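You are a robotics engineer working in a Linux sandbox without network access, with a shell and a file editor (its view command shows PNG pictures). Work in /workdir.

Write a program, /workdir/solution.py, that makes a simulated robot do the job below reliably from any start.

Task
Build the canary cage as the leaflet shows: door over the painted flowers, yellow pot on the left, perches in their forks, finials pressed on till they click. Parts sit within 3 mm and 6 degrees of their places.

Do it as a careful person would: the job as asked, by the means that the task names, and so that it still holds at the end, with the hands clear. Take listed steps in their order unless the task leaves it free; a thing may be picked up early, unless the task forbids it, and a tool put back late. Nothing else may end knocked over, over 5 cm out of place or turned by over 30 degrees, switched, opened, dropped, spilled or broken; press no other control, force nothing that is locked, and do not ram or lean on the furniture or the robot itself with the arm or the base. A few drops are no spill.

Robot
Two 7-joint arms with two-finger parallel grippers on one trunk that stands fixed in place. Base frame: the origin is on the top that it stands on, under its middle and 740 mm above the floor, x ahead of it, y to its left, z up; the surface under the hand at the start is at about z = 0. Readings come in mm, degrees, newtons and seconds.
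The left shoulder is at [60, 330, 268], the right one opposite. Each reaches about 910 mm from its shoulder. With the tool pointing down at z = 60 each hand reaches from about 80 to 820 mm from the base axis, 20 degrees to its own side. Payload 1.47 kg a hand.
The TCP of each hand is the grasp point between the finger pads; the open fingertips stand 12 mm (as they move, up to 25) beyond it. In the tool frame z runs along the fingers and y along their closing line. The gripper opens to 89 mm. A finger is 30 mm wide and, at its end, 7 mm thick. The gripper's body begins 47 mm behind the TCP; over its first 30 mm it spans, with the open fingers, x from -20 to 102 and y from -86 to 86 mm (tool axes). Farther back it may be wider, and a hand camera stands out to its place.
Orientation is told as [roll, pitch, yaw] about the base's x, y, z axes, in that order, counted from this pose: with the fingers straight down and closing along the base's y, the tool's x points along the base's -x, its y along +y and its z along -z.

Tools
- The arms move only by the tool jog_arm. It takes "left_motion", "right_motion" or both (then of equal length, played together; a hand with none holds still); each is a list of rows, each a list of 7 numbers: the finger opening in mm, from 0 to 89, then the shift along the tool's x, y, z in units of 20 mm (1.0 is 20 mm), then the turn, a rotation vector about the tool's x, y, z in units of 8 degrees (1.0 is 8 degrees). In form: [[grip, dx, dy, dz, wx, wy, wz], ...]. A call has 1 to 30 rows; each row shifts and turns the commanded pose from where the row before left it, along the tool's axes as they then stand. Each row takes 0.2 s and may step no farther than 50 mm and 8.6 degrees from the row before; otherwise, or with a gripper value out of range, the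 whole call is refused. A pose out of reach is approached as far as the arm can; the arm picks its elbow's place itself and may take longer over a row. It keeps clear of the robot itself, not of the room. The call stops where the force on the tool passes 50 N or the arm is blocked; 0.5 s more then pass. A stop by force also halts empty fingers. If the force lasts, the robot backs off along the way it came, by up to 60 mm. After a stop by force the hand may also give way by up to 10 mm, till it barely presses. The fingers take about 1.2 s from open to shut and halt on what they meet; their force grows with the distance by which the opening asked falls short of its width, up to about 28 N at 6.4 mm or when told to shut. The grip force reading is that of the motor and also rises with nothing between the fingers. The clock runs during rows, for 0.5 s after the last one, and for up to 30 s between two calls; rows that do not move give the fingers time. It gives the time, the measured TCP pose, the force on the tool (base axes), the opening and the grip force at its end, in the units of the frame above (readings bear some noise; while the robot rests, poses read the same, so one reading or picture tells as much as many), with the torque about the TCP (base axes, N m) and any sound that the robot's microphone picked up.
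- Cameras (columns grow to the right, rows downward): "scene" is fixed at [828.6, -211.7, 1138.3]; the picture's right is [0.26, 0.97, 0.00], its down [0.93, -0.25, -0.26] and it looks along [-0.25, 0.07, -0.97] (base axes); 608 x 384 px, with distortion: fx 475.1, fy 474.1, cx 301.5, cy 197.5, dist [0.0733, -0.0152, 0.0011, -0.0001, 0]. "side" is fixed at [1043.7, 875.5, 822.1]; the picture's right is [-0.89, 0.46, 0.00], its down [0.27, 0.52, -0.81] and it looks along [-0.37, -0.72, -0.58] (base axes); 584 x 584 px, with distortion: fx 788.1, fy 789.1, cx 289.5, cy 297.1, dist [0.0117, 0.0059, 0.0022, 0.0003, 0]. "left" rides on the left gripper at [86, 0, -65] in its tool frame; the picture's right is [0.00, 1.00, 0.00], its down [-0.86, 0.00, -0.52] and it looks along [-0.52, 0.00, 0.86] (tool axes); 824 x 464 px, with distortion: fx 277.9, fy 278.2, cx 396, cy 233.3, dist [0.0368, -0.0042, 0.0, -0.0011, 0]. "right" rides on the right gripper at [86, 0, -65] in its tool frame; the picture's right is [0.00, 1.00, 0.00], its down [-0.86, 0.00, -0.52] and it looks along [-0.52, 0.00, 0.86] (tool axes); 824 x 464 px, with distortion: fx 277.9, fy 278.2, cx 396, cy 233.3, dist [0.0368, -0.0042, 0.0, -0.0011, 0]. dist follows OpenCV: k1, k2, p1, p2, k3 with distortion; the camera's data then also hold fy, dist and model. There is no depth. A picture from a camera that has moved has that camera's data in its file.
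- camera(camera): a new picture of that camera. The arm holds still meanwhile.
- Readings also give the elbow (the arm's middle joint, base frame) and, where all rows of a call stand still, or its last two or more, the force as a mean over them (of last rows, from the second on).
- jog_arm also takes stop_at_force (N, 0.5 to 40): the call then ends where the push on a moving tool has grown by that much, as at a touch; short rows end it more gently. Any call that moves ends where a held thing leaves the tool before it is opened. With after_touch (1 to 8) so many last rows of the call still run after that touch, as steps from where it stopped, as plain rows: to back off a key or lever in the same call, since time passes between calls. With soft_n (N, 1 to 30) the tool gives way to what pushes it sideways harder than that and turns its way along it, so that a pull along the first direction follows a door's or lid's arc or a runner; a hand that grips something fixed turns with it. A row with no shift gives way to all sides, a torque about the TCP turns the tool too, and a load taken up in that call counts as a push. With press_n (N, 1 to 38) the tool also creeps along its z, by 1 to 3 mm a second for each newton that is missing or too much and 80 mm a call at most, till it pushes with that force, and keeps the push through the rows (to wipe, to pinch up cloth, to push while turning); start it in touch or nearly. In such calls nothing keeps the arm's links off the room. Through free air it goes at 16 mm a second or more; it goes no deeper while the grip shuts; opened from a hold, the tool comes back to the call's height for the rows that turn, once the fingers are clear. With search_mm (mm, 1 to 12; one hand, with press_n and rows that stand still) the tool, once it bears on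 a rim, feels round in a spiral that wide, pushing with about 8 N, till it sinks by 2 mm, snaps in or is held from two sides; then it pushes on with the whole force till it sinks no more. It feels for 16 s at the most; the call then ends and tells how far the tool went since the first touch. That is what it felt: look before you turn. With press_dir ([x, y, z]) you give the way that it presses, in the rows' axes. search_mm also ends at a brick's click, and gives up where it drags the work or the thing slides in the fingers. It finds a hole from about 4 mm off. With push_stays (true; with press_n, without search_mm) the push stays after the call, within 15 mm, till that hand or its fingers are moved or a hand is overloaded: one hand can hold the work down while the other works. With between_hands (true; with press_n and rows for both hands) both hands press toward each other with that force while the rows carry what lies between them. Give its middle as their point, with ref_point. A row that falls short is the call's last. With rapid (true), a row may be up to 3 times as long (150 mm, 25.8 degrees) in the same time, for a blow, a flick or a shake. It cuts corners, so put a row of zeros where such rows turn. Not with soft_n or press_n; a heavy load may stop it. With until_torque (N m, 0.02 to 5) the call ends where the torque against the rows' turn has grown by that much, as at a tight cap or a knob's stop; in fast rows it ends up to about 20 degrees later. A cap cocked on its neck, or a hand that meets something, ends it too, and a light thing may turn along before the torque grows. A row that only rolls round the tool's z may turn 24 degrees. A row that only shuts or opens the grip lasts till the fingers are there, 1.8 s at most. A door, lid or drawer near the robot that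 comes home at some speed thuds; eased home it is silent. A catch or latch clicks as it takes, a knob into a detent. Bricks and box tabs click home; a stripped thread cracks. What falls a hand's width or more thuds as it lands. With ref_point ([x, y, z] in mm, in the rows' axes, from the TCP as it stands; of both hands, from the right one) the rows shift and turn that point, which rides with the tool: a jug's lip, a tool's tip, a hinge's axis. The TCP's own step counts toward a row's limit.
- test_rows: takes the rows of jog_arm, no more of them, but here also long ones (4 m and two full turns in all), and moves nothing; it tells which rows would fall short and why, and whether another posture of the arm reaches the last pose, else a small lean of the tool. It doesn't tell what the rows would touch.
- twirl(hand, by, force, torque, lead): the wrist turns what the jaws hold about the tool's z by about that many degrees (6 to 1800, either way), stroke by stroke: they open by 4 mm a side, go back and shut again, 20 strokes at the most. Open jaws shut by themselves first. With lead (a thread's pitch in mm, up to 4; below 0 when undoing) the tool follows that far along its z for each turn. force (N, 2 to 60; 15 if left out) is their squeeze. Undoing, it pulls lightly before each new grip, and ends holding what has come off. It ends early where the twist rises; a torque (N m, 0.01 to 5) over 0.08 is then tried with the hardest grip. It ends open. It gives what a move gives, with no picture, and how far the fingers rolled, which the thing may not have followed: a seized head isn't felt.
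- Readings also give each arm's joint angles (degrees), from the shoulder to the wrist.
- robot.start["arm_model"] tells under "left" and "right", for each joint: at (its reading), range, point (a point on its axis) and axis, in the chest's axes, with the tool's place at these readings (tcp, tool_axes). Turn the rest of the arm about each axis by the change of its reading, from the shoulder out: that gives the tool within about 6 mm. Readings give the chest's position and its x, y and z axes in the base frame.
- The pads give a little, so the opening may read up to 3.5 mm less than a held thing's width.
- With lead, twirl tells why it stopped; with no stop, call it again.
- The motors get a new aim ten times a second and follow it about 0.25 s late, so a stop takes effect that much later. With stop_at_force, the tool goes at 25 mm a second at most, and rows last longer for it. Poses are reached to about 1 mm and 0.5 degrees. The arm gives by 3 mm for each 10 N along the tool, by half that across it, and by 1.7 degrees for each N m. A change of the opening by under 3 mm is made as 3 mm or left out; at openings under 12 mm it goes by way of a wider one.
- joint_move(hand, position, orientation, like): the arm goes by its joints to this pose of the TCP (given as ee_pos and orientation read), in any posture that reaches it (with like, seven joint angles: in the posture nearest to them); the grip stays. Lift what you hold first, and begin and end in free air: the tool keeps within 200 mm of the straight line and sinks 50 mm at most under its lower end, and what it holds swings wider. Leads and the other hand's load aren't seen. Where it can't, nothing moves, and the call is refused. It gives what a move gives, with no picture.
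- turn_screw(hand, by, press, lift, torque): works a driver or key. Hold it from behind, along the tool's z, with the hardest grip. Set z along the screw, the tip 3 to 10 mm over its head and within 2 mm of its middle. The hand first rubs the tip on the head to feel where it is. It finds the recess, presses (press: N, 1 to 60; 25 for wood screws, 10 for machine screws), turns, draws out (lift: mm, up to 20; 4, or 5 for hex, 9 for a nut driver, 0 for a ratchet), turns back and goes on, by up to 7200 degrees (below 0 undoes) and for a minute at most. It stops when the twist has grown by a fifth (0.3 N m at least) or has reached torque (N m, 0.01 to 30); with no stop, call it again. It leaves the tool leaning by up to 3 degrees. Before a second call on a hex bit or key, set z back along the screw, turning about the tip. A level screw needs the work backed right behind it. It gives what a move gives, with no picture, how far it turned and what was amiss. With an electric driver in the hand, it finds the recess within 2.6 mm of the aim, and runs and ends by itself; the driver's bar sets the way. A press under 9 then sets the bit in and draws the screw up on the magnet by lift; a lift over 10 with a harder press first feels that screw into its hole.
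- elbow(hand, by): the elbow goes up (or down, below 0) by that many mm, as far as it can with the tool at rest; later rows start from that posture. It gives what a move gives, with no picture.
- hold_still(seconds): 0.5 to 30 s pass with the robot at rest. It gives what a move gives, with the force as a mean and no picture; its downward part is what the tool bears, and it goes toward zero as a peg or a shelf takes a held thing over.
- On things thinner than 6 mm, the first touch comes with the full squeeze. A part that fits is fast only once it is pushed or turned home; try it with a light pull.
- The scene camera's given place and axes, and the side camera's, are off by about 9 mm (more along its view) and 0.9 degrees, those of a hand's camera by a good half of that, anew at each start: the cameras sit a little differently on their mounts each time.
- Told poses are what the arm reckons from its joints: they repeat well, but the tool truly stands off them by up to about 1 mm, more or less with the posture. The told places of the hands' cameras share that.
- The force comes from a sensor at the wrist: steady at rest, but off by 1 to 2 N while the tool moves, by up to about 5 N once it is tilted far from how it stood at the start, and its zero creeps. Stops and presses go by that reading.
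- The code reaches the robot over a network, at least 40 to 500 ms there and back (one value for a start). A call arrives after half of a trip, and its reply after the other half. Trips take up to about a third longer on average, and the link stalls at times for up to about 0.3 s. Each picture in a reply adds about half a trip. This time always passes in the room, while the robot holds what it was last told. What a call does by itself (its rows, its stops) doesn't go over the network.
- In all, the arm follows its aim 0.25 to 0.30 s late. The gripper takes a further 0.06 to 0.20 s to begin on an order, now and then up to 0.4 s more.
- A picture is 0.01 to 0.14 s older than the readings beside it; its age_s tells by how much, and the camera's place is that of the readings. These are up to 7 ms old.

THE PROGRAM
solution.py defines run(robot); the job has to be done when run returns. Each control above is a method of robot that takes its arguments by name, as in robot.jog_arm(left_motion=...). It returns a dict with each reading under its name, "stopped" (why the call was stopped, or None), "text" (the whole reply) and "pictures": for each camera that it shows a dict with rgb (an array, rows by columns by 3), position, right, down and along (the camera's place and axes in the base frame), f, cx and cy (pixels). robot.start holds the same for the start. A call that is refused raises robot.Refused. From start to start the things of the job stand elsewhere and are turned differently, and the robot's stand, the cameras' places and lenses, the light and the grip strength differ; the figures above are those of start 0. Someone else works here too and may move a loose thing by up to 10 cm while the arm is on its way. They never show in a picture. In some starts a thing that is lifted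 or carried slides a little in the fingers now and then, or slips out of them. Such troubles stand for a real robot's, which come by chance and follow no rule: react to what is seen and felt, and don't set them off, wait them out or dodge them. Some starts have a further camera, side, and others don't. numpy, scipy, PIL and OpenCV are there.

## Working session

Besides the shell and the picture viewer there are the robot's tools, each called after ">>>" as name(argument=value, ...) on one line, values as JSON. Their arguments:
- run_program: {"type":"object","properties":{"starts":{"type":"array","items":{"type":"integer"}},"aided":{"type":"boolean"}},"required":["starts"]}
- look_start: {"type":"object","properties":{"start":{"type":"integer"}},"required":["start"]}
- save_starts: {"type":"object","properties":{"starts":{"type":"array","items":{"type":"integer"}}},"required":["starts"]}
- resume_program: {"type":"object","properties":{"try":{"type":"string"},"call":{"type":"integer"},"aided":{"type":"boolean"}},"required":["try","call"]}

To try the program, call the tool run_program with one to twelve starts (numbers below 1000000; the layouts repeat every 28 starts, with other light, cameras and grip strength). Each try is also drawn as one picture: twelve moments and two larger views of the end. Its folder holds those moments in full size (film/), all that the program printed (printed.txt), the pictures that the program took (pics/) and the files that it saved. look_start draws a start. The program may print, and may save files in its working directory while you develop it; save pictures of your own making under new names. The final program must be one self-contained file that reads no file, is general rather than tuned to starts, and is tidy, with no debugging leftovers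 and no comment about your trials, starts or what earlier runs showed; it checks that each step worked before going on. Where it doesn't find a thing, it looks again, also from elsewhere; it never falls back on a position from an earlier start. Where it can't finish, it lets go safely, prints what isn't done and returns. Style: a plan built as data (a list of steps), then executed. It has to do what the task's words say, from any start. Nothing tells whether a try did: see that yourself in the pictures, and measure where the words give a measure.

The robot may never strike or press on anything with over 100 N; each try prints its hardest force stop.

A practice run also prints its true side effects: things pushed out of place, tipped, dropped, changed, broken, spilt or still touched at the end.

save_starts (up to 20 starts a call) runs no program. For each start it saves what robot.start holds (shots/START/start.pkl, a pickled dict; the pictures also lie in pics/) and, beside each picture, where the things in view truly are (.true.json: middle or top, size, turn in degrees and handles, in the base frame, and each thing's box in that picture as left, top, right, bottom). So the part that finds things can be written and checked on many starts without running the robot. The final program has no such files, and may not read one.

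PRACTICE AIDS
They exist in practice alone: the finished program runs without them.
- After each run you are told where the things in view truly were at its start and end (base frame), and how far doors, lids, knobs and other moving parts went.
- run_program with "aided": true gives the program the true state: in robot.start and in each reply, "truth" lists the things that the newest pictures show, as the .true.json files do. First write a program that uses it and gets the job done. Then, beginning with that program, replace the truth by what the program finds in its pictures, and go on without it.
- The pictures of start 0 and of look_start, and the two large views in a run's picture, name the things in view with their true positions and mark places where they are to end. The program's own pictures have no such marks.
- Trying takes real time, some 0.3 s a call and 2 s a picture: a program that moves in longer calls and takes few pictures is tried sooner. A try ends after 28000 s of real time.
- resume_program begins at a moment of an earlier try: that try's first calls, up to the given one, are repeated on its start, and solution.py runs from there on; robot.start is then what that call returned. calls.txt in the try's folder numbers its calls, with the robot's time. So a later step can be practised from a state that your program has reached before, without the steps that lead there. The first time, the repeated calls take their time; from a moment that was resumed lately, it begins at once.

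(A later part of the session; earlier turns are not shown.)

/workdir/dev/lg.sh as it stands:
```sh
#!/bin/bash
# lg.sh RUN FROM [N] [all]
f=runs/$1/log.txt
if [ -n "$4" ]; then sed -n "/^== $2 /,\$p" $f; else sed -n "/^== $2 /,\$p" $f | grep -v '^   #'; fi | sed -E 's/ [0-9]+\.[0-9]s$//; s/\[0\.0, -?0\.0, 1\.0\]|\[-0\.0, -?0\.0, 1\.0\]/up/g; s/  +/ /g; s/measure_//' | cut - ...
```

```bash
cd /workdir && cat src/b_vision.py
```

```text
# -------------------------------------------------------------------------------------- vision

# Ranges of ln(red / green), ln(blue / green) and ln(brightness / that of the table).
COLOURS = {
    'green': [((-1.2, -0.25), (-0.45, -0.02), (-2.0, 1.0))],
    'red': [((0.4, 1.3), (-0.6, 0.05), (-2.0, 1.0))],
    'mat': [((-0.6, -0.13), (0.07, 0.32), (-1.5, 1.0))],
    'blue': [((-1.4, -0.1), (0.31, 1.3), (-2.0, 1.2)), ((-0.3, -0.08), (0.16, 0.4), (0.35, 1.2))],
    'yellow': [((-0.05, 0.35), (-2.2, -0.6), (-2.0, 1.5)), ((-0.02, 0.12), (-0.7, -0.25), (0.2, 1.5))],
    'wood': [((0.08, 0.42), (-0.85, -0.25), (-2.0, 1.5))],
    'bark': [((0.2, 0.7), (-0.5, -0.05), (-1.6, 0.1)), ((0.08, 0.7), (-0.5, 0.0), (-1.6, -0.22))],
    'sand': [((-0.09, 0.09), (-0.26, -0.05), (0.1, 1.2))],
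    'grey': [((-0.12, 0.12), (-0.2, 0.1), (-1.0, 1.2))],
    'white': [((-0.12, 0.12), (-0.14, 0.1), (0.25, 1.5)), ((-0.1, 0.04), (-0.08, 0.04), (-1.3, 0.3))],
    'black': [((-0.3, 0.3), (-0.3, 0.3), (-4.0, -0.4))],
    'table': [((-0.01, 0.2), (-0.34, -0.06), (-0.8, 0.5))],
    'paper': [((-0.14, 0.1), (-0.09, 0.12), (0.0, 1.5))],
}
SOFTNESS = 0.06, 0.05, 0.15
TABLE_TONES = 0.06, -0.13
# A camera's correction holds its place, turn, focal length (%), centre (pixels) and colour cast.
GEOMETRY, CAST = slice(0, 9), slice(9, 11)
CAMERA_SPREAD = np.array([5, 5, 7, 0.6, 0.6, 0.6, 0.4, 0.8, 0.8])
POSTURE_SPREAD = np.array([0.6, 0.6, 0.6, 0.15, 0.15, 0.15])      # the tool off its told pose
PROFILE_STEP, EDGE_NOISE = 0.5, 0.7     # pixels
BLEED = 0.4                             # pixels by which a whole outline may look wider
DRIFT = 0.8                             # pixels by which a whole picture may disagree with others
KNOWN = 0.2                             # weight of a colour that known things account for
CERTAIN = 0.95                          # score of a fit that ends the search for a better one
TABLE = (50, -780), (950, 780)          # corners of the area in which things are looked for
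random = np.random.default_rng(1)


class View:
    """A picture with its camera; for a hand's camera also with the tool's pose and its opening."""

    def __init__(self, picture, correction, tool=None, opening=89.0):
        self.picture, self.tool, self.opening = picture, tool, opening
        self.cover = [] if tool is None else [solid.moved(tool) for solid in finger_solids(opening)]
        axes = np.array([picture[name] for name in ('right', 'down', 'along')]).T
        self.told = shift(*picture['position'])
        self.told[:3, :3] = Rotation.from_matrix(axes).as_matrix()
        self.correct(correction[GEOMETRY])
        self.light = cv2.GaussianBlur((picture['rgb'] / np.float32(255)) ** 2, (0, 0), 0.7)
        self.corner = np.array(self.light.shape[1::-1]) - 1
        red, green, blue = np.moveaxis(np.log(np.sqrt(self.light) + 0.016), -1, 0)
        red, blue = red - correction[CAST][0], blue - correction[CAST][1]
        dull = (np.abs(red - green - 0.07) < 0.09) & (np.abs(blue - green + 0.18) < 0.11)
        table = np.percentile(green[dull & (green > -1.7)], 45) if dull.mean() > 0.03 else -0.9
        self.tones = red - green, blue - green, green - table
        self.maps, self.fresh = {}, 1.0

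    def correct(self, correction):
        self.correction, self.pose = correction, self.told @ nudge(correction)
        self.eye = self.pose[:3, 3]
        self.focal = np.array([self.picture['f'], self.picture['fy']]) * (1 + correction[6] / 100)
        self.centre = np.array([self.picture['cx'], self.picture['cy']]) - 0.4 + correction[7:]

    def project(self, points):
        local = (points - self.eye) @ self.pose[:3, :3]
        ahead = local[..., Z] > 0.3 * norm(local)
        x, y = np.moveaxis(local[..., :2] / np.maximum(local[..., 2:], 1e-3), -1, 0)
        x, y = np.where(ahead, x, 3.0), np.where(ahead, y, 0.0)
        k1, k2, p1, p2, k3 = self.picture['dist']
        r = np.minimum(x * x + y * y, 4.0)
        bulge = 1 + r * (k1 + r * (k2 + r * k3))
        return self.centre + self.focal * np.stack([
            x * bulge + 2 * p1 * x * y + p2 * (r + 2 * x * x),
            y * bulge + 2 * p2 * x * y + p1 * (r + 2 * y * y)], -1)

    def inside(self, pixels, border=4):
        return np.all((pixels > border) & (pixels < self.corner - border), -1)

    def sees(self, points, solids):
        seen = self.inside(self.project(points))
        seen[seen] = ~hidden_by(self.cover + list(solids), points[seen], self.eye)
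        return seen

    def without(self, solids):
        """The same view, in which colours count for little where these solids account for them."""
        other = copy.copy(self)
        other.maps, other.fresh = {}, np.ones(self.light.shape[:2], np.float32)
        for solid in solids:
            pixels = self.project(solid.skin())
            pixels = pixels[self.inside(pixels, -60)]
            if len(pixels) > 2:
                cv2.fillConvexPoly(other.fresh, cv2.convexHull(np.rint(pixels).astype(np.int32)), KNOWN)
        other.fresh = cv2.erode(other.fresh, np.ones((3, 3)))
        return other

    def pick(self, image, pixels):
        """The values of the pixels nearest to these places."""
        column, row = np.moveaxis(np.clip(np.rint(pixels), 0, self.corner).astype(int), -1, 0)
        return image[row, column]

    def colour(self, *names):
        """How well each pixel shows one of the colours, from 0 to 1."""
        for name in set(names) - set(self.maps):
            within = [[np.minimum(tone - low, high - tone) / soft
                       for tone, (low, high), soft in zip(self.tones, ranges, SOFTNESS)]
                      for ranges in COLOURS[name]]
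            self.maps[name] = np.clip(np.min(within, 1).max(0) + 0.5, 0, 1) * self.fresh
        return reduce(np.maximum, [self.maps[name] for name in names])


def anneal(score, starts, spread, count=600):
    """A random search from several starts, in ever smaller steps; gives the best row."""
    for scale in (1, 0.6, 0.35, 0.2, 0.1, 0.05):
        parents = starts[random.integers(len(starts), size=count)]
        trials = np.vstack([starts, parents + scale * spread * random.normal(size=parents.shape)])
        starts = trials[np.argsort(-score(trials, scale))[:max(3, int(24 * scale))]]
    return starts[0]


def likeness(views, model, poses):
    """How well the colours in the pictures agree with the model at each pose; 1 at best."""
    total = 0.0
    for view in views:
        for colour, weight, points in model.marks:
            pixels = view.project(apply(poses, points))
            inside = view.inside(pixels, 0)
            share = np.sum(view.pick(view.colour(colour), pixels) * inside, -1)
            total = total + weight * share / np.maximum(inside.sum(-1), 0.7 * len(points))
    return total / len(views)


def detect(views, model, solids, near=None, radius=None, count=1, grounds=()):
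    """Rough poses in which the pictures may show the model lying, each with its likeness."""
    colour, _, points = model.marks[0]
    step = np.clip(model.size / 12, 3, 16)
    low, high = TABLE if near is None else (near[:2] - radius, near[:2] + radius)
    places = grid(*[np.arange(a, b, step) for a, b in zip(low, high)], [0])
    found = []
    for rest, ground in itertools.product(model.rests, (*model.grounds, *grounds)):
        pivot = apply(rest, points).mean(0)
        spots = places + (0, 0, ground + pivot[Z])
        for view in views:
            scale = view.focal[0] / norm(spots.mean(0) - view.eye) if len(spots) else 0
            blur = np.ones((1 + 2 * int(model.size * scale / 8),) * 2, np.uint8)
            spots = spots[view.pick(cv2.dilate(view.colour(colour), blur), view.project(spots)) > 0.6]
            spots = spots[view.sees(spots, solids)]
        turning = abs(rest[Z, Z]) < 0.99 or not model.round
        yaws = np.arange(0, 360, 30 if model.size < 60 else 8) if turning else [0]
        lying = shift(*-pivot) @ rest

        def score(rows, _=None):
            return likeness(views, model, flat(*rows.T) @ lying)

        rows = np.c_[np.repeat(spots, len(yaws), 0), np.tile(yaws, len(spots))]
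        scores = np.concatenate([score(part) for part in np.array_split(rows, 1 + len(rows) // 5000)])
        for _ in range(count):
            if len(rows):
                best = anneal(score, rows[[scores.argmax()]], np.array([step, step, 0, 6 * turning]), 120)
                found.append((score(best[None])[0], flat(*best) @ lying))
                apart = norm(rows[:, :2] - best[:2]) > model.size / 2
                rows, scores = rows[apart], scores[apart]
    return sorted(found, key=lambda item: -item[0])


def detect_anyhow(views, model, solids, near, radius):
    """Rough poses in which pictures from several sides may show the model, however it has fallen.

    Space is cut into cells, each of which counts as far as the pictures all show the model's
    colour there.  Poses are drawn at random and then jolted toward the cells that count.
    """
    colour, _, points = model.marks[0]
    groups = [(weight, group) for name, weight, group in model.marks if name == colour]
    weights = np.concatenate([np.full(len(group), weight / len(group)) for weight, group in groups])
    marked = np.vstack([group for _, group in groups])
    step, reach = np.clip(max(model.size, radius) / 40, 2, 4), radius + model.size / 2
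    low = np.r_[near[:2] - reach, -step]
    high = np.r_[near[:2] + reach, min(near[Z] + reach, POST_TOP + BASE_TOP)]
    cells = np.stack(np.meshgrid(*[np.arange(a, b, step) for a, b in zip(low, high)], indexing='ij'), -1)
    agreed, total, seen = np.ones(cells.shape[:3]), 0, 0
    for view in views:
        pixels = view.project(cells)
        inside = view.inside(pixels, 0) & (view.pick(view.without(view.cover).fresh, pixels) == 1)
        shown = view.pick(view.colour(colour), pixels)
        agreed *= np.where(inside, np.minimum(0.2 + shown / KNOWN, 1), 1)
        total, seen = total + shown * inside, seen + inside
    worth = agreed * total / np.maximum(seen, 0.7 * len(views)) * (cells[..., Z] > 0) * (seen > 1)
    worth[worth > 0.02] *= distance_to(solids, cells[worth > 0.02]) > 0
    chances = np.maximum(worth - 1.5 * KNOWN, 0).ravel() ** 2
    if not chances.any():
        return []
    worth = np.pad(worth, 1)

    def score(poses, volume):
        index = np.rint((apply(poses, marked) - low) / step).astype(int) + 1
        return volume[tuple(np.moveaxis(np.clip(index, 0, np.array(volume.shape) - 1), -1, 0))] @ weights

    def jolted(poses, scale):
        moves = shift(*(model.middle + scale * random.normal(size=(len(poses), 3))).T)
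        turns = random.normal(size=(len(poses), 3)) * 2 * scale / model.size
        moves[:, :3, :3] = Rotation.from_rotvec(turns).as_matrix()
        return poses @ moves @ shift(*-model.middle)

    count = 300000
    yaw, slope, roll = random.uniform(-180, 180, (3, count))
    spots = random.choice(cells.reshape(-1, 3), count, p=chances / chances.sum())
    poses = (shift(*spots.T) @ turn(Z, yaw) @ turn(X, slope)
             @ turn(Y, np.where(np.arange(count) % 2, roll, 0)) @ shift(*-random.choice(points, count).T))
    for scale, kept in zip(np.geomspace(model.size / 25, 1, 16), np.geomspace(4000, 200, 16).astype(int)):
        volume = gaussian_filter(worth, scale / step / 2)
        if len(poses) == count:
            scores = np.concatenate([score(part, volume) for part in np.array_split(poses, 15)])
        poses = np.tile(poses[np.argsort(-scores)[:kept]], (24000 // kept, 1, 1))
        poses[kept:] = jolted(poses[kept:], scale)
        scores = score(poses, volume).reshape(-1, kept)
        poses, scores = poses[scores.argmax(0) * kept + np.arange(kept)], scores.max(0)
    found = []
    for pose in poses[np.argsort(-scores)]:
        cloud = apply(pose, points)
        if all(norm(cloud[:, None] - apply(other, points)).min(1).max() > model.size / 15 for other in found):
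            found.append(pose)
    return found[:10]


def outline(profile, eye):
    """Points that may lie on the outline of a turned surface, with their directions."""
    rows = [circle(r, z, count=int(4 + 2 * r)) for r, z in profile]
    for (r0, z0), (r1, z1) in zip(profile, profile[1:]):
        side = (r0 + (r1 - r0) * (eye[Z] - z0) / (z1 - z0)) / norm(eye[:2])
        for sign in (-1, 1) if abs(side) < 1 else ():
            a = np.arctan2(eye[Y], eye[X]) + sign * np.arccos(side)
            rows.append(line((r0 * np.cos(a), r0 * np.sin(a), z0),
                             (r1 * np.cos(a), r1 * np.sin(a), z1), max(1.5, (z1 - z0) / 20)))
    return rows


class Edges:
    """Where a picture should show the edges of a model at a pose, and the edges it has there."""

    def __init__(self, view, model, pose, solids):
        eye, own = apply(inv(pose), view.eye[None])[0], model.opaque or model.solids
        rows = np.vstack(model.edges + outline(model.profile, eye))
        sharp = np.arange(len(rows)) < sum(map(len, model.edges))
        points, rays = rows[:, :3], unit(rows[:, :3] - eye)
        aside = np.cross(rays, rows[:, 3:])
        keep = (norm(aside) > 0.04) & ~hidden_by(own, points, eye)
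        keep[keep] = view.sees(apply(pose, points[keep]), solids)
        points, rays, aside = points[keep], rays[keep], unit(aside[keep])
        filled = [hidden_by(own, eye + 9 * (points + 1.2 * sign * aside - eye), eye, 0) for sign in (1, -1)]
        inward = filled[0] * 1 - filled[1]
        keep = np.flatnonzero(sharp[keep] | (inward != 0))
        cells = np.floor(view.project(apply(pose, points[keep])) / 1.5)
        keep = keep[np.unique(cells @ (1, 4096), return_index=True)[1]]
        self.view, self.model, self.pose, self.points = view, model, pose, points[keep]
        shaded = view.tool is not None and norm((view.tool - pose)[:3, 3]) < 40
        self.tint = min(model.tint, 0.2) if shaded else model.tint
        self.outer = inward[keep] != 0      # on the outline; `across` then points into the model
        self.pixels = view.project(apply(pose, self.points))
        along = unit(view.project(apply(pose, self.points + np.cross(aside, rays)[keep])) - self.pixels)
        self.along, self.across = along, along[:, ::-1] * (-1, 1) * np.where(inward[keep] < 0, -1, 1)[:, None]

    def offsets(self, pose):
        """How far across itself each edge is moved in the picture by another pose."""
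        return np.sum((self.view.project(apply(pose, self.points)) - self.pixels) * self.across, -1)

    def scan(self, reach):
        """Looks across each edge for steps in the light that have the model's colour on a side."""
        self.steps = PROFILE_STEP * np.arange(-int(reach / PROFILE_STEP), int(reach / PROFILE_STEP) + 1)
        self.strength = self.place = np.zeros((0, len(self.steps)))
        if not len(self.points):
            return self
        wide = np.r_[self.steps[0] + PROFILE_STEP * np.arange(-4, 0), self.steps,
                     self.steps[-1] + PROFILE_STEP * np.arange(1, 5)]
        places = self.pixels[:, None] + self.across[:, None] * wide[:, None]
        light = sum(cv2.remap(self.view.light, (places + k * self.along[:, None]).astype(np.float32),
                              None, cv2.INTER_LINEAR, borderMode=cv2.BORDER_REPLICATE)
                    for k in (-1, 0, 1))
        slope = norm(light[:, 2:] - light[:, :-2])
        before, at, after = slope[:, 2:-4], slope[:, 3:-3], slope[:, 4:-2]
        contrast = norm(light[:, 8:] - light[:, :-8]) / (norm(light[:, 8:] + light[:, :-8]) + 0.03)
        colour = self.view.pick(self.view.colour(*self.model.colours), places)
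        within, beside = colour[:, 8:], colour[:, :-8]
        if self.model is FINIAL:        # in shade it is known only by being brighter than the ground
            brighter = light[:, 8:, 0] > light[:, :-8, 0]
            within, beside = np.maximum(within, 0.6) * brighter, beside * 0.7
        fitting = np.where(self.outer[:, None], within * (1 - 0.6 * beside), np.maximum(within, beside))
        peak = (at > before) & (at >= after)
        self.strength = peak * np.clip(contrast / 0.1 - 0.3, 0, 1) * (1 - self.tint * (1 - fitting))
        self.place = self.steps + PROFILE_STEP / 2 * (before - after) / np.minimum(
            before - 2 * at + after, -1e-9)
        return self

    def nearness(self, blur):
        """For each place across each edge, how near and how clear a step is, from 0 to 1."""
        gaps = (self.steps[:, None] - self.steps) / blur
        return np.minimum(self.strength @ np.exp(-gaps ** 2 / 2), 1)

    def match(self, blur):
        """The offset of the step that each edge is taken to be, and a weight for it."""
        weights = self.strength * np.exp(-np.minimum(self.place / blur, 20) ** 2 / 2)
        rows, best = np.arange(len(weights)), weights.argmax(1)
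        return np.clip(self.place[rows, best], -20, 20), weights[rows, best]


@dataclass
class Fit:
    pose: np.ndarray
    support: float      # share of the expected edges that the pictures show
    count: int          # of the expected edge points


def fit(views, model, pose, solids, spread, frame=None, riders=()):
    """Moves a model to where its edges agree with the pictures.

    `spread` tells how far the pose may be off, in shifts and turns about the axes of `frame`.
    `riders` are further models that move with it, each with its pose on it.
    """
    if not views:
        return Fit(pose, 0.0, 0)
    if frame is None:
        frame = shift(*apply(pose, model.middle[None])[0])
    spread, six = np.array(spread, float), np.zeros(6)
    pieces, views = [(model, np.eye(4)), *riders], [copy.copy(view) for view in views]

    def posed(values):
        return frame @ nudge(values * spread) @ inv(frame) @ pose

    def sighted():
        now, edges = posed(six), []
        for piece, local in pieces:
            screens = solids + [solid.moved(now @ place) for other, place in pieces
                                if place is not local for solid in other.opaque or other.solids]
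            edges += [Edges(view, piece, now @ local, screens) for view in views]
        moves = [posed(six + 0.01 * step) @ inv(now) for step in np.eye(6)]
        slopes = [np.concatenate([e.offsets(move @ e.pose) for e in edges]) for move in moves]
        return edges, np.array(slopes).T * 100

    for width in (1.0, 0.3):
        edges, slopes = sighted()
        if len(slopes) < 6:
            return Fit(pose, 0.0, 0)
        sway = width * np.percentile(norm(slopes), 70)
        reach = np.clip(4 * sway, 4, 70)
        edges, rows, tables = [e.scan(reach) for e in edges], np.arange(len(slopes)), {}

        def score(trials, scale):
            blur = max(0.7, 0.3 * scale * sway)
            if blur not in tables:
                tables[blur] = np.vstack([e.nearness(blur) for e in edges])
            index = np.rint((trials @ slopes.T - edges[0].steps[0]) / PROFILE_STEP).astype(int)
            values = tables[blur][rows, np.clip(index, 0, len(edges[0].steps) - 1)]
            return values.mean(1) - 0.006 * np.sum((six + trials) ** 2, 1)

        six = six + anneal(score, np.zeros((1, 6)), width * np.ones(6), 2500)
    drift, drifted = DRIFT * (len(views) > 1), np.zeros(2 * len(views))
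    for blur in (1.5, 1.2, 0.8, 0.6):
        edges, slopes = sighted()
        offsets, weights = np.hstack([e.scan(4).match(blur) for e in edges])
        drifts = np.vstack([np.kron([e.view is view for view in views], e.across) for e in edges])
        slopes = np.c_[slopes, drift * drifts, BLEED * np.concatenate([e.outer for e in edges])]
        normal = slopes.T * weights / EDGE_NOISE ** 2
        step = np.linalg.solve(normal @ slopes + np.eye(len(normal)), normal @ offsets - np.r_[six, drifted, 0])
        six, drifted = six + step[:6], drifted + step[6:-1]
        for view, pixels in zip(views, drift * step[6:-1].reshape(-1, 2)):
            view.centre = view.centre + pixels
    return Fit(posed(six), weights.mean() if len(weights) else 0.0, len(weights))


def best_of(views, model, fits):
    """The fit that edges and colours together bear out best."""
    return max(fits, key=lambda found: found.support + likeness(views, model, found.pose) / 2)


def recognise(views, model, solids, near, radius, grounds=(), guesses=(), last=None):
    """The fits of a thing near a place, each with a score; the best comes first.

    `grounds` are heights of further tops that it may lie on, `guesses` poses that it may have,
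    and `last` is the pose from which it fell.
    """
    def scored(pose, spread, handicap=0.0):
        found = fit(views, model, pose, solids, spread)
        evidence = found.support * found.count / (found.count + 12)
        skin = apply(found.pose, model.skin)
        gaps = np.minimum(distance_to(solids, skin), skin[:, Z])
        afloat, sunk = gaps.min() - 2, np.mean(gaps < -3)
        handicap += np.clip(afloat / 40, 0, 0.2) + min(sunk, 0.3)
        if model.flips and not model.round and last is not None:
            spun = norm(as_six(inv(last) @ nearest_twin(model, found.pose, last))[3:])
            handicap += 0.2 * max(-found.pose[Z, Z], 0) + 0.05 * spun / 180
        return evidence + likeness(views, model, found.pose) / 2 - handicap, found

    def best(count):
        return sorted(results, key=lambda item: -item[0])[:count]

    count, sway = 1 if radius < model.size else 3, min(700 / model.size, 10)
    level, free = (4, 4, 0.5, 0.5, 0.5, 2.5 * sway), (4, 4, 4, sway, sway, sway)
    results = [scored(guess, (3, 3, 1, 1.5, 1.5, 2)) for guess in guesses]
    results += [scored(rough, level) for _, rough in detect(views, model, solids, near, radius, count, grounds)[:8 * count]]
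    results += [scored(found.pose @ flip, level) for _, found in best(2 * count) for flip in model.flips]
    if len(views) > 1 and not any(score > CERTAIN for score, _ in results):
        roughs = [found.pose for _, found in best(3)] + detect_anyhow(views, model, solids, near, radius)
        results += [scored(rough, free, 0.07) for rough in roughs]
        results += [scored(found.pose @ flip, free, 0.07) for _, found in best(3) for flip in model.flips]
    return best(6)


def calibrate(views, base):
    """Finds the correction of a hand's camera from its pictures of the base and the fingertips.

    Gives the correction, the pose at which this arm sees the base, and the misfit in pixels.
    """
    model, tool, sets = base.model, views[0].tool, []
    for view in views:
        pose = base.pose
        for _, rough in detect([view], model, [], base.middle, 45)[:1]:
            pose = nearest_twin(model, rough, pose)
        sets.append(Edges(view, model, fit([view], model, pose, [], (5, 5, 5, 1, 1, 2)).pose, []).scan(4))
    spread = np.r_[CAMERA_SPREAD, 30, 30, 5, np.tile(POSTURE_SPREAD, len(views))]

    def arrange(values):
        camera, (x, y, yaw), errors = np.split(values * spread, [9, 12])
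        for view in views:
            view.correct(camera)
        return base.pose @ flat(x, y, 0, yaw), errors.reshape(-1, 6)

    def gaps(values):
        pose, errors = arrange(values)
        poses = [pose @ nudge(error) for error in errors] + [tool]
        return np.concatenate([(edges.offsets(pose) - offsets)[weights > 0.3]
                               for edges, pose, (offsets, weights) in zip(sets, poses, matches)])

    def residuals(values, scale):
        gap = gaps(values)
        return np.r_[np.sign(gap) * scale * np.sqrt(np.log1p((gap / scale) ** 2)), values / 2]

    values = np.zeros(len(spread))
    for last in (False, True):
        matches = [edges.match(1.2) for edges in sets]
        for scale in (20, 2, 0.5):
            values = least_squares(residuals, values, args=(scale,)).x
        pose = arrange(values)[0]
        if not last:
            views[0].cover = []
            seen = fit(views[:1], FINGERS, tool, [], (2, 2, 2, 0, 0, 0), tool).pose
            sets.append(Edges(views[0], FINGERS, seen, []).scan(4))
    return views[0].correction, pose, np.median(np.abs(gaps(values)))


def colour_cast(views, near, solids):
    """How far the colour of the bare table near a place is off its true one."""
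    points = near * (1, 1, 0) + grid(range(-300, 100, 15), range(-250, 250, 15), [0])
    points = points[distance_to(solids, points) > 25]
    tones = [view.pick(np.dstack(view.tones[:2]), view.project(points[view.sees(points, solids)]))
             for view in views]
    return np.clip(np.median(np.vstack([*tones, TABLE_TONES]), 0) - TABLE_TONES, -0.1, 0.1)


def flower_contrast(view, pose, solids):
    """How much redder than the paint beside them the flowers' places look; None if hidden."""
    flowers = grid(np.add.outer((-28, 0, 28), (-5, 0, 5)).ravel(), [-90.6], (13, 18, 23))
    bare = grid((-90, -75, -60, 60, 75, 90), [-90.6], (13, 18, 23))
    reds = []
    for points in (apply(pose, flowers), apply(pose, bare)):
        seen = view.sees(points, solids)
        if seen.mean() < 0.45:
            return None
        reds.append(np.median(view.pick(view.light, view.project(points[seen]))[:, 0]))
    return np.log((reds[0] + 0.002) / (reds[1] + 0.002))


def nearest_twin(model, pose, like):
    """Of the poses in which the model looks as it does at `pose`, the one most like `like`."""
    twins = pose @ model.symmetry
    twin = twins[np.sum(twins[:, :3, :3] * like[:3, :3], (1, 2)).argmax()]
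    return twin @ turn(Z, as_six(inv(twin) @ like)[5]) if model.round else twin
```

```bash
cd /workdir && ls runs | grep 038; W=200 dev/lg.sh 038_start107 6 80; cat runs/038_start107/printed.txt | tail -20
```

```text
038_start101
038_start104
038_start107
038_start108
038_start109
038_start110
038_start84
038_start91
038_start92
038_start95
038_start97
038_start98
== 6 base within reach call 74 real 284
 > locate
 fit inspect<g mat pics[77, 80] sup 0.82 n94 d[-0.4 0.2 0.1 -0. 0. 0. ] -> (571.8 -474.0 0.1|-178.4|up) 0.1s 
 recognise finial pics[77, 80] r15 0.97/0.72/122(625.8 -601.5 23.1|141.2|[0.78, -0.63, 0.02]) 0.96/0.71/124(625.8 -601.4 23.1|141.2|[0.78, -0.63, 0.0]) 0.57/0.28/146(640.9 -618.1 23.6|122.2|[-0.53, 0.
 LEG finial 3 right rest c14.9 at[-21. 0. 6.] z[1.0, -0.0, -0.0] (625.8 -601.5 23.1|-38.8|[0.78, -0.63, 0.02])>(438.4 17.4 24.5|90.5|[-1.0, 0.0, 0.0])
 > take
 fit look_again<seize finial pics[84] sup 0.12 n67 d[-1.6 1.8 0.1 0. 0. 0.6] -> (624.1 -599.8 23.2|141.8|[0.78, -0.62, 0.02]) 0.1s 
 !! Trouble the finial 3 is not where it was
 > recover
 > locate
 fit inspect<g mat pics[87, 91] sup 0.93 n122 d[ 1.4 -0.3 0.1 0. 0.1 -0.1] -> (573.2 -474.3 0.1|-178.5|up) 0.1s 
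 recognise finial pics[87, 91] r15 0.11/0.12/130(609.4 -630.1 23.0|42.9|[0.73, 0.68, -0.0]) 0.09/0.10/107(617.2 -610.4 40.0|0.3|[-0.0, 0.0, -1.0]) 0.08/0.14/145(628.0 -615.3 18.1|40.9|[-0.78, -0.62, 0
 fit inspect<g mat pics[94, 97, 101] sup 0.87 n205 d[-0.3 0.2 -0. 0. 0. -0.1] -> (572.9 -474.1 -0.0|-178.5|up) 0.2s 
 recognise finial pics[94, 97, 101] r140 1.05/0.72/153(607.2 -539.0 23.1|59.0|[-0.51, -0.86, 0.0]) 0.84/0.53/100(603.2 -545.8 14.1|0.1|up) 0.76/0.43/153(593.4 -556.7 23.0|44.0|[0.71, 0.71, -0.0])
 fit inspect<g mat pics[105, 108] sup 0.84 n90 d[ 0. 0.1 0.1 -0. -0. 0.2] -> (572.9 -474.1 0.1|-178.3|up) 0.1s 
 recognise finial pics[105, 108] r15 1.04/0.72/137(607.9 -538.9 22.7|59.4|[-0.51, -0.86, 0.01]) 1.03/0.71/138(607.9 -538.8 22.8|-120.6|[-0.51, -0.86, -0.0]) 0.71/0.35/122(594.8 -556.7 22.7|45.9|[0.69,
 > locate
 fit inspect<g mat pics[111, 114] sup 0.95 n87 d[ 0.2 -0.3 -0. 0. 0. -0.1] -> (573.1 -474.3 -0.0|-178.4|up) 0.1s 
 recognise finial pics[111, 114] r15 0.16/0.11/78(754.5 -588.9 14.0|0.0|up) 0.16/0.08/95(754.2 -589.5 40.0|-0.2|[0.0, -0.0, -1.0]) 0.14/0.11/91(754.9 -589.1 26.0|-0.3|[-0.0, 0.0, -1.0])
 fit inspect<g mat pics[117, 120, 125] sup 0.81 n238 d[-0.5 0.7 -0. -0.1 0. -0.1] -> (572.6 -473.6 -0.0|-178.5|up) 0.1s 
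 recognise finial pics[117, 120, 125] r140 0.39/0.22/124(785.2 -737.5 8.8|-82.1|[-0.13, 0.99, 0.0]) 0.38/0.22/147(786.5 -711.8 8.6|80.1|[-0.17, -0.99, 0.0]) 0.34/0.22/97(786.7 -720.1 0.0|0.1|up)
 fit inspect<g mat pics[132, 136] sup 0.00 n0 d[0. 0. 0. 0. 0. 0.] -> (572.6 -473.6 0.0|-178.5|up) 0.0s 
 recognise finial pics[132, 136] r45 0.16/0.15/142(320.2 628.7 9.1|-87.5|[-0.04, 1.0, 0.0]) 0.15/0.08/103(320.8 664.0 26.1|-0.7|[0.0, 0.0, -1.0]) 0.15/0.14/119(309.0 672.2 9.2|179.3|[1.0, -0.01, 0.0])
 fit inspect<g mat pics[143, 146] sup 0.82 n64 d[ 0. -1.2 0.1 0. 0. -0. ] -> (572.6 -474.8 0.1|-178.5|up) 0.1s 
 recognise finial pics[143, 146] r45 0.22/0.12/143(804.8 -221.0 8.9|-85.7|[0.07, -1.0, -0.0]) 0.19/0.14/79(808.9 -172.6 -0.1|0.4|up) 0.18/0.09/92(804.6 -185.7 25.9|0.4|[0.0, 0.0, -1.0])
 fit inspect<g mat pics[153, 157] sup 0.00 n0 d[ 0. 0. 0. 0. 0. -0.] -> (572.6 -474.8 0.0|-178.5|up) 0.0s 
 recognise finial pics[153, 157] r45 0.21/0.31/131(485.2 505.2 6.6|91.0|[0.0, -1.0, 0.07]) 0.21/0.21/79(487.6 491.9 -0.2|0.2|up) 0.20/0.22/138(449.6 505.7 9.0|89.3|[-0.01, -1.0, 0.01])
 fit inspect<g mat pics[160, 163, 167] sup 0.69 n87 d[-1.4 -0.1 -0. -0.1 -0. 0. ] -> (571.2 -474.9 -0.0|-178.4|up) 0.1s 
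 recognise finial pics[160, 163, 167] r200 0.38/0.12/104(668.1 322.7 -0.0|0.0|up) 0.37/0.14/91(771.9 105.9 -0.0|0.0|up) 0.37/0.16/137(770.8 89.8 8.7|93.3|[-0.06, 1.0, -0.0])
 fit inspect<g mat pics[171, 174, 177] sup 0.62 n52 d[ 0.2 -1.6 0.1 -0. -0.1 -0.6] -> (571.4 -476.5 0.1|-179.1|up) 0.1s 
 recognise finial pics[171, 174, 177] r200 0.39/0.29/153(621.9 -26.9 9.0|5.0|[1.0, 0.08, -0.0]) 0.38/0.28/135(641.9 -26.7 9.0|-5.3|[-1.0, 0.09, 0.0]) 0.34/0.22/85(631.8 -26.3 -0.2|0.1|up)
 fit inspect<g mat pics[181, 185, 190] sup 0.56 n92 d[-0.5 -0.8 0. -0. 0. 0.3] -> (571.0 -477.3 0.0|-178.7|up) 0.1s 
 recognise finial pics[181, 185, 190] r200 0.38/0.20/139(327.4 297.6 8.8|-98.7|[-0.15, -0.99, -0.0]) 0.35/0.23/137(356.0 238.3 8.7|84.6|[-0.09, -1.0, 0.0]) 0.33/0.15/156(326.4 276.5 8.7|-85.7|[-0.08, 
 fit inspect<g mat pics[196, 199, 203] sup 0.80 n296 d[ 0.9 3.8 -0. -0.1 0.1 0.2] -> (571.8 -473.6 -0.0|-178.5|up) 0.2s 
 recognise finial pics[196, 199, 203] r200 0.37/0.20/161(686.9 -357.6 36.7|132.7|[-0.68, 0.73, -0.0]) 0.33/0.19/96(669.7 -343.6 27.2|0.2|up) 0.33/0.20/140(801.2 -593.4 8.9|-6.2|[-0.99, 0.11, 0.0])
 fit inspect<g mat pics[206, 209, 213] sup 0.73 n299 d[ 0.5 -0.8 -0. -0. 0. 0. ] -> (572.3 -474.3 -0.0|-178.5|up) 0.2s 
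 recognise finial pics[206, 209, 213] r200 0.56/0.29/139(345.4 -363.8 9.0|-86.6|[0.06, -1.0, -0.0]) 0.52/0.36/132(342.6 -412.5 9.8|-10.1|[0.16, 0.98, -0.05]) 0.52/0.28/122(332.7 -570.2 8.9|91.9|[0.03,
 fit inspect<g mat pics[217, 221, 225] sup 0.78 n209 d[-0. -0.6 -0.1 -0.1 0. 0. ] -> (572.3 -474.9 -0.1|-178.5|up) 0.1s 
 recognise finial pics[217, 221, 225] r200 0.60/0.36/118(344.8 -365.0 8.9|78.8|[0.19, 0.98, -0.0]) 0.59/0.42/99(335.1 -529.2 8.9|79.7|[0.18, 0.98, -0.0]) 0.59/0.39/124(346.5 -341.4 8.8|91.7|[0.03, -1.
 fit inspect<g mat pics[228, 231, 235] sup 0.81 n181 d[-1.4 0.3 -0.2 -0. 0.1 0. ] -> (570.9 -474.7 -0.2|-178.4|up) 0.1s 
 recognise finial pics[228, 231, 235] r200 0.42/0.22/132(759.5 -71.3 8.7|76.3|[-0.24, -0.97, 0.0]) 0.42/0.21/104(757.5 -87.9 0.1|-0.0|up) 0.41/0.19/148(755.1 -92.1 8.9|81.3|[0.16, 0.99, -0.0])
 fit inspect<g mat pics[238, 241, 245] sup 0.90 n161 d[ 0.2 -0.7 -0.1 -0. 0. -0.1] -> (571.1 -475.4 -0.1|-178.6|up) 0.1s 
 recognise finial pics[238, 241, 245] r200 0.54/0.35/119(351.8 -249.5 9.1|-86.0|[0.07, -1.0, -0.0]) 0.54/0.31/94(344.5 -366.7 9.1|94.0|[0.06, -1.0, 0.0]) 0.52/0.36/139(356.0 -239.1 15.5|-25.2|[-0.21, 
 fit inspect<g mat pics[249, 253, 258] sup 0.81 n171 d[-0.4 -0.2 0. -0. 0.1 0.1] -> (570.7 -475.7 0.0|-178.5|up) 0.1s 
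 recognise finial pics[249, 253, 258] r200 0.59/0.44/90(350.0 -264.6 8.7|79.2|[0.19, 0.98, -0.0]) 0.57/0.38/99(351.5 -243.4 8.8|94.2|[0.07, -1.0, 0.0]) 0.54/0.32/106(359.5 -246.1 8.7|-11.4|[-0.98, 0.2
 fit inspect<g mat pics[264, 267, 271] sup 0.62 n66 d[-0.3 0.7 -0. 0. 0. 0.1] -> (570.4 -474.9 -0.0|-178.3|up) 0.1s 
 recognise finial pics[264, 267, 271] r200 0.25/0.14/119(692.9 290.1 26.1|0.1|[0.0, -0.0, -1.0]) 0.23/0.12/146(817.4 92.1 25.8|0.1|[0.0, 0.0, -1.0]) 0.22/0.15/141(832.6 90.5 8.9|175.5|[-1.0, 0.08, -0.
 fit inspect<g mat pics[274, 277, 281] sup 0.00 n0 d[-0. 0. 0. 0. 0. 0.] -> (570.4 -474.9 0.0|-178.3|up) 0.0s 
 recognise finial pics[274, 277, 281] r200 0.43/0.17/134(647.2 392.6 8.8|151.4|[-0.87, 0.49, -0.0]) 0.38/0.19/108(634.4 370.5 -0.2|-0.2|up) 0.37/0.22/115(701.6 364.2 9.1|-88.0|[0.03, -1.0, -0.0])
 fit inspect<g mat pics[285, 289, 294] sup 0.68 n21 d[ 0.1 0.1 -0. -0. 0. 0. ] -> (570.5 -474.8 -0.0|-178.3|up) 0.1s 
 recognise finial pics[285, 289, 294] r200 0.29/0.11/141(509.4 403.1 8.8|98.7|[0.15, -0.99, 0.0]) 0.28/0.09/154(514.2 379.0 9.0|100.7|[-0.19, 0.98, -0.0]) 0.26/0.08/101(390.2 399.5 -0.1|-0.1|up)
 fit inspect<g mat pics[300, 303, 308] sup 0.92 n200 d[ 2.1 1. -0.1 -0.1 -0. -0.2] -> (572.5 -473.9 -0.1|-178.5|up) 0.1s 
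 recognise finial pics[300, 303, 308] r200 0.47/0.28/110(785.5 -748.4 8.7|-83.8|[-0.11, 0.99, 0.0]) 0.41/0.25/140(785.9 -724.8 8.6|-95.5|[-0.1, -0.99, -0.0]) 0.36/0.21/109(783.7 -733.0 25.9|0.2|[0.0, 
 fit inspect<g mat pics[311, 314, 318] sup 0.83 n209 d[ 0. -0. 0.1 -0.1 -0.1 0.1] -> (572.6 -474.0 0.1|-178.4|up) 0.1s 
 recognise finial pics[311, 314, 318] r200 0.53/0.33/114(328.1 -626.0 8.8|-99.6|[0.16, 0.99, 0.0]) 0.50/0.29/113(330.5 -597.1 8.7|87.2|[-0.05, -1.0, 0.0]) 0.47/0.32/119(328.3 -622.5 9.8|81.1|[0.14, 0.
 fit inspect<g mat pics[322, 326, 331] sup 0.84 n170 d[ 0. -1.3 -0.1 -0. 0. 0. ] -> (572.6 -475.3 -0.1|-178.4|up) 0.1s 
 recognise finial pics[322, 326, 331] r200 0.52/0.34/107(329.6 -615.3 8.8|79.4|[0.18, 0.98, -0.0]) 0.51/0.38/105(332.6 -564.3 8.6|5.4|[0.09, -0.99, -0.13]) 0.49/0.40/106(339.5 -455.5 6.4|-176.8|[0.05,
 !! Lost the finial 4 is not to be found
== 99 stand down call 0 real 0
Stopped at base within reach : the finial 4 is not to be found
```

```bash
cd /workdir && W=200 dev/lg.sh 038_start92 11 60; cat dev/z_log.py
```

```text
== 11 post fitted call 283 real 760
 LEG post 1 left final c3.1 at[ 0. 0. 167.] z[0.0, 0.0, -1.0] (601.6 273.0 14.6|91.9|up)>(551.2 -65.9 10.4|-174.8|up)
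 LEG post 2 left final c3.1 at[ 0. 0. 167.] z[0.0, 0.0, -1.0] (546.6 271.2 14.6|91.9|up)>(551.2 -65.9 10.4|-174.8|up)
 LEG post 3 left final c3.1 at[ 0. 0. 167.] z[0.0, 0.0, -1.0] (491.6 269.4 14.5|91.9|up)>(551.2 -65.9 10.4|-174.8|up)
 LEG post 3 left final c3.1 at[ 0. 0. 167.] z[0.0, 0.0, -1.0] (491.6 269.4 14.5|91.9|up)>(551.2 -65.9 10.4|-174.8|up)
 > take
 fit look_again<seize post pics[289] sup 0.27 n84 d[-1.2 -1.4 -0. 0.1 -0.7 0.5] -> (493.1 268.2 14.4|92.3|[0.0, -0.01, 1.0]) 0.1s 
 !! Trouble the post 3 is not where it was
 > recover
 > find_again
 fit find_again<fit_part board pics[291] sup 0.44 n1188 d[-1. 2.7 1.1 -0. -0.5 0.8] -> (579.6 156.9 1.1|2.7|[-0.01, 0.0, 1.0]) 0.7s 
 fit find_again<fit_part board pics[291] sup 0.44 n1196 d[ 0.3 1. 1.3 -0. -0.5 1.5] -> (579.9 156.6 1.3|2.6|[-0.01, -0.0, 1.0]) 0.7s 
 fit find_again<fit_part board pics[291] sup 0.21 n1197 d[ 4.1 -3. 0. 0.1 0.3 -0.6] -> (478.4 163.4 0.0|-91.5|up) 0.7s 
 fit find_again<fit_part board pics[296, 299] sup 0.39 n2148 d[ 0.6 -1.3 1. -0.1 0.2 -0.7] -> (580.1 155.6 1.0|2.0|up) 1.4s 
 !! Lost the board is not to be found
== 99 stand down call 0 real 0


# ======================= dev only =======================
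import sys as _sys, time as _time, pickle as _pickle, os as _os, traceback as _tb
np.set_printoptions(precision=1, suppress=True, linewidth=200)
_L = open('log.txt', 'w'); _S = {'n': 0, 'pic': 0, 'b': None, 'ov': 0}
_FITS = open('fits.pkl', 'wb')
def _log(*a): print(*a, file=_L, flush=True)
def _desc(p): return '(%.1f %.1f %.1f|%.1f|%s)' % (*p[:3, 3], np.degrees(np.arctan2(p[1, 0], p[0, 0])), np.round(p[:3, 2], 2).tolist())
def _name(model):
    for p in _S['b'].parts.values():
        if p.model.sheet is model: return 'foot'
        if p.model is model: return p.name.split()[0] if model in () or p.name[-1].isdigit() else p.name
    return '?'
_call = Link.call
def _c(self, control, **k):
    _S['n'] += 1
    r = _call(self, control, **k)
    side = k.get('hand') or ('left' if 'left_motion' in k else 'right' if 'right_motion' in k else None)
    if side:
        n = len(k.get(side + '_motion', []))
        opt = {a: b for a, b in k.items() if a in ('stop_at_force', 'press_n', 'search_mm', 'soft_n')}
        snd = [l[:120] for l in r['text'].split('\n') if 'heard' in l]
        if 'press_n' in k: open('press.txt', 'a').write(r['text'] + '\n\n')
        _log('   #%d t%.0f %s %s%s %s w%.1f F%s j3=%.0f' % (_S['n'], r['time'], control[:3], side[0], n or '', np.array(r[side + '_ee_pos']), r[side + '_grip_width'], np.array(r[side + '_contact_force']), r[side + '_joint angles'][2]), opt or '', r['stopped'] or '', snd or '')
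    return r
Link.call = _c
def _p(self, camera):
    _S['n'] += 1; _S['pic'] += 1
    r = self.robot.camera(camera=camera); _S['truth'] = r.get('truth')
    pic = r['pictures'][camera]; pic['n'] = _S['n']; pic['k'] = _S['pic']
    return pic
Link.picture = _p
def _truth(model, pose):
    T = _S.get('truth'); T = T.get('things') if isinstance(T, dict) else T
    if not T: return ''
    P = np.vstack([apply(s.pose, grid(*[(-h, h) for h in s.half])) for s in model.solids]); c = apply(pose, ((P.min(0) + P.max(0)) / 2)[None])[0]
    t = min(T, key=lambda t: norm(t['centre'] - c))
    return 'T%s t%s' % (t['centre'] - c, t['tilt']) if norm(t['centre'] - c) < 30 else ''
_vi = View.__init__
def _v(self, picture, correction, *a): _vi(self, picture, correction, *a); self.cast = correction[9:].copy()
View.__init__ = _v
_fit = fit
def fit(views, model, pose, solids, spread, frame=None, riders=()):
    t = _time.process_time(); r = _fit(views, model, pose, solids, spread, frame, riders)
    who = _sys._getframe(1).f_code.co_name; up = _sys._getframe(2).f_code.co_name
    if who[0] == '<': who, up = up, _sys._getframe(3).f_code.co_name
    if who == 'measure': who, up = (up, _sys._getframe(4).f_code.co_name)
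    if who == 'measure_load': who += str(_sys._getframe(1).f_locals.get('slide', [0])[0])
    if who not in ('scored', 'calibrate') or 'self' in _sys._getframe(1).f_locals:
        fr = shift(*apply(pose, model.middle[None])[0]) if frame is None else frame
        _log('  fit %s<%s %s pics%s sup %.2f n%d d%s -> %s %.1fs' % (who, up, _name(model), [v.picture['n'] for v in views], r.support, r.count, as_six(inv(fr) @ r.pose @ inv(pose) @ fr), _desc(r.pose), _time.process_time() - t), _truth(model, r.pose))
        _pickle.dump(dict(who=who, up=up, name=_name(model), pose=pose, solids=[(s.pose, s.half, s.round) for s in solids], spread=spread, frame=frame, riders=[(_name(m), l) for m, l in riders], views=[(v.picture['n'], v.picture['k'], np.r_[v.correction, getattr(v, 'cast', (0, 0))], v.tool, getattr(v, 'opening', 89)) for v in views], out=r.pose, sup=r.support), _FITS); _FITS.flush()
        if _OVERLAYS and views:
            _S['ov'] += 1; v = views[-1]; im = cv2.resize(v.picture['rgb'][..., ::-1], None, fx=2, fy=2, interpolation=cv2.INTER_CUBIC); us = []
            for m, l in [(model, np.eye(4)), *riders]:
                E = Edges(v, m, r.pose @ l, solids).scan(4); o, w = E.match(.6); us += list(E.pixels)
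                for u, ww in zip(E.pixels, w): cv2.circle(im, tuple(int(round(((a + .5) * 2 - .5) * 8)) for a in u), 8, (255, 0, 255) if ww > .4 else (0, 255, 255), -1, cv2.LINE_AA, 3)
            if us:
                lo = np.maximum(np.min(us, 0) * 2 - 70, 0).astype(int); hi = (np.max(us, 0) * 2 + 70).astype(int); im = im[lo[1]:hi[1], lo[0]:hi[0]]
            _os.makedirs('ov', exist_ok=True); cv2.imwrite('ov/%04d_%s_%s.jpg' % (v.picture['n'], who, _name(model).replace(' ', '')), im)
    return r
_rec = recognise
def recognise(views, model, solids, near, radius, *a, **k):
    t = _time.process_time(); r = _rec(views, model, solids, near, radius, *a, **k)
    _log('  recognise %s pics%s r%d' % (_name(model), [v.picture['n'] for v in views], radius), *['%.2f/%.2f/%d%s' % (s, f.support, f.count, _desc(f.pose)) for s, f in r[:3]], '%.1fs' % (_time.process_time() - t))
    return r
_cal = calibrate
def calibrate(*a):
    r = _cal(*a); _log('  calibrate', np.round(r[0], 2).tolist(), _desc(r[1]), '%.2f' % r[2]); return r
_cc = colour_cast
def colour_cast(*a):
    r = _cc(*a); _log('  cast', np.round(r, 2).tolist()); return r
_flo = flower_contrast
def flower_contrast(*a):
    r = _flo(*a); _log('  flowers', r); return r
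_pl = plan_leg
def plan_leg(arms, part, *a, **k):
    t = _time.process_time(); r = _pl(arms, part, *a, **k)
    first = r
    while True:
        _log(' LEG', part.name, r and '%s %s c%.1f at%s z%s %s>%s' % (r.arm.side, 'relay' if r.relay else 'final' if r.seat.final else 'rest', r.cost, r.grasp.tool[:3, 3], np.round(r.grasp.tool[:3, 2], 2).tolist(), _desc(r.source), _desc(r.goal)), '%.1fs' % (_time.process_time() - t))
        r = r and r.relay
        if not r: return first
_rng = np.random.default_rng()
_tk = Builder.take
def _take(self, part, leg):
    _tk(self, part, leg)
    kind = part.name.split()[-1] if not part.name[-1].isdigit() else part.name.split()[-2]
    n = _S.setdefault('drops', {})
    if _rng.random() < _DROPS.get(kind, 0) and n.get(kind, 0) < 2 and part.name not in n and part is not self.base:
        n[kind] = n.get(kind, 0) + 1; n[part.name] = 1
        _S['drop'] = _rng.integers(1, 14)
_fo = Arm.follow
def _follow(self, poses, **o):
    if self.load is not None and _S.get('drop') and not o and len(poses) > 1 and norm((poses[-1] - self.aim)[:3, 3]) > 20:
        if _S['drop'] <= len(poses):
            k = _S.pop('drop'); _fo(self, poses[:k]); load, op = self.load, self.opening
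            _log(' !! DEV DROP', load.name, _desc(load.pose)); self.load = None
            self.grip(self.width + 5); self.load = load; self.grip(op)
            return _fo(self, poses[k:])
        _S['drop'] -= len(poses)
    return _fo(self, poses, **o)
Builder.take = _take; Arm.follow = _follow
_lo = Builder.lower
def _lower(self, *a): _S.pop('drop', None); return _lo(self, *a)
Builder.lower = _lower
_ti = Trouble.__init__
def _t(self, *a): _ti(self, *a); _log(' !!', type(self).__name__, *a)
Trouble.__init__ = _t
def _wrap(name):
    f = getattr(Builder, name)
    def g(self, *a, **k):
        _log(' >', name); r = f(self, *a, **k)
        if r is not None: _log(' <', name, r)
        return r
    setattr(Builder, name, g)
for _n in ('take', 'put', 'lower', 'sits_right', 'locate', 'recover', 'verify', 'find_again', 'hand_over', 'set_down', 'look_across', 'aim'):
    if hasattr(Builder, _n): _wrap(_n)
_mp = make_plan
def make_plan(b):
    p = _mp(b); (_, f, a), (t, g, c) = p[6:8]
    def both(*c): f(*a); g(*c)
    return p[:6] + [(t, both, c)] + p[8:]
def _state(b):
    nm = lambda h: None if h is None else getattr(h, 'name', None) or h.side
    return dict(parts={n: (nm(p.holder), p.local, {k: v for k, v in vars(p).items() if k not in ('name', 'model', 'holder', 'local')}) for n, p in b.parts.items()}, arms=[(a.correction, a.opening, a.shoulder) for a in b.arms], scene=b.scene_correction, n=_S['n'])
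def run(robot):
    first = 0
    if _RESUME:
        st = _pickle.loads(_RESUME); first = st['index']; _S['n'] = st['n']
        robot.start.setdefault('arm_model', {s: {'point': [a[2] - robot.start['chest position']]} for s, a in zip(('left', 'right'), st['arms'])})
    b = _S['b'] = Builder(robot); plan = make_plan(b)
    if _RESUME:
        for n, (h, l, more) in st['parts'].items(): b.parts[n].holder, b.parts[n].local = b.parts.get(h), l; vars(b.parts[n]).update(more)
        for a, (c, o, _) in zip(b.arms, st['arms']): a.correction, a.opening = np.r_[c, 0, 0][:11], o
        b.scene_correction = np.r_[st["scene"], 0, 0][:11]
    t0 = _time.time(); _os.makedirs('st', exist_ok=True)
    for index, (text, action, arguments) in list(enumerate(plan))[first:_LAST]:
        if index in _SKIP: continue
        _log('== %d %s  call %d  real %.0f' % (index, text, _S['n'], _time.time() - t0))
        _pickle.dump({**_state(b), 'index': index}, open('st/%d.pkl' % index, 'wb'))
        try: action(*arguments)
        except Trouble as trouble:
            print('Stopped at', text, ':', trouble); _log('== 99 stand down call 0 real 0'); b.stand_down(); return
        except Exception:
            _log(_tb.format_exc()); print('CRASH', text, _tb.format_exc()[-300:]); return
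    print('built', _S['n'], 'calls', round(_time.time() - t0), 's')
```

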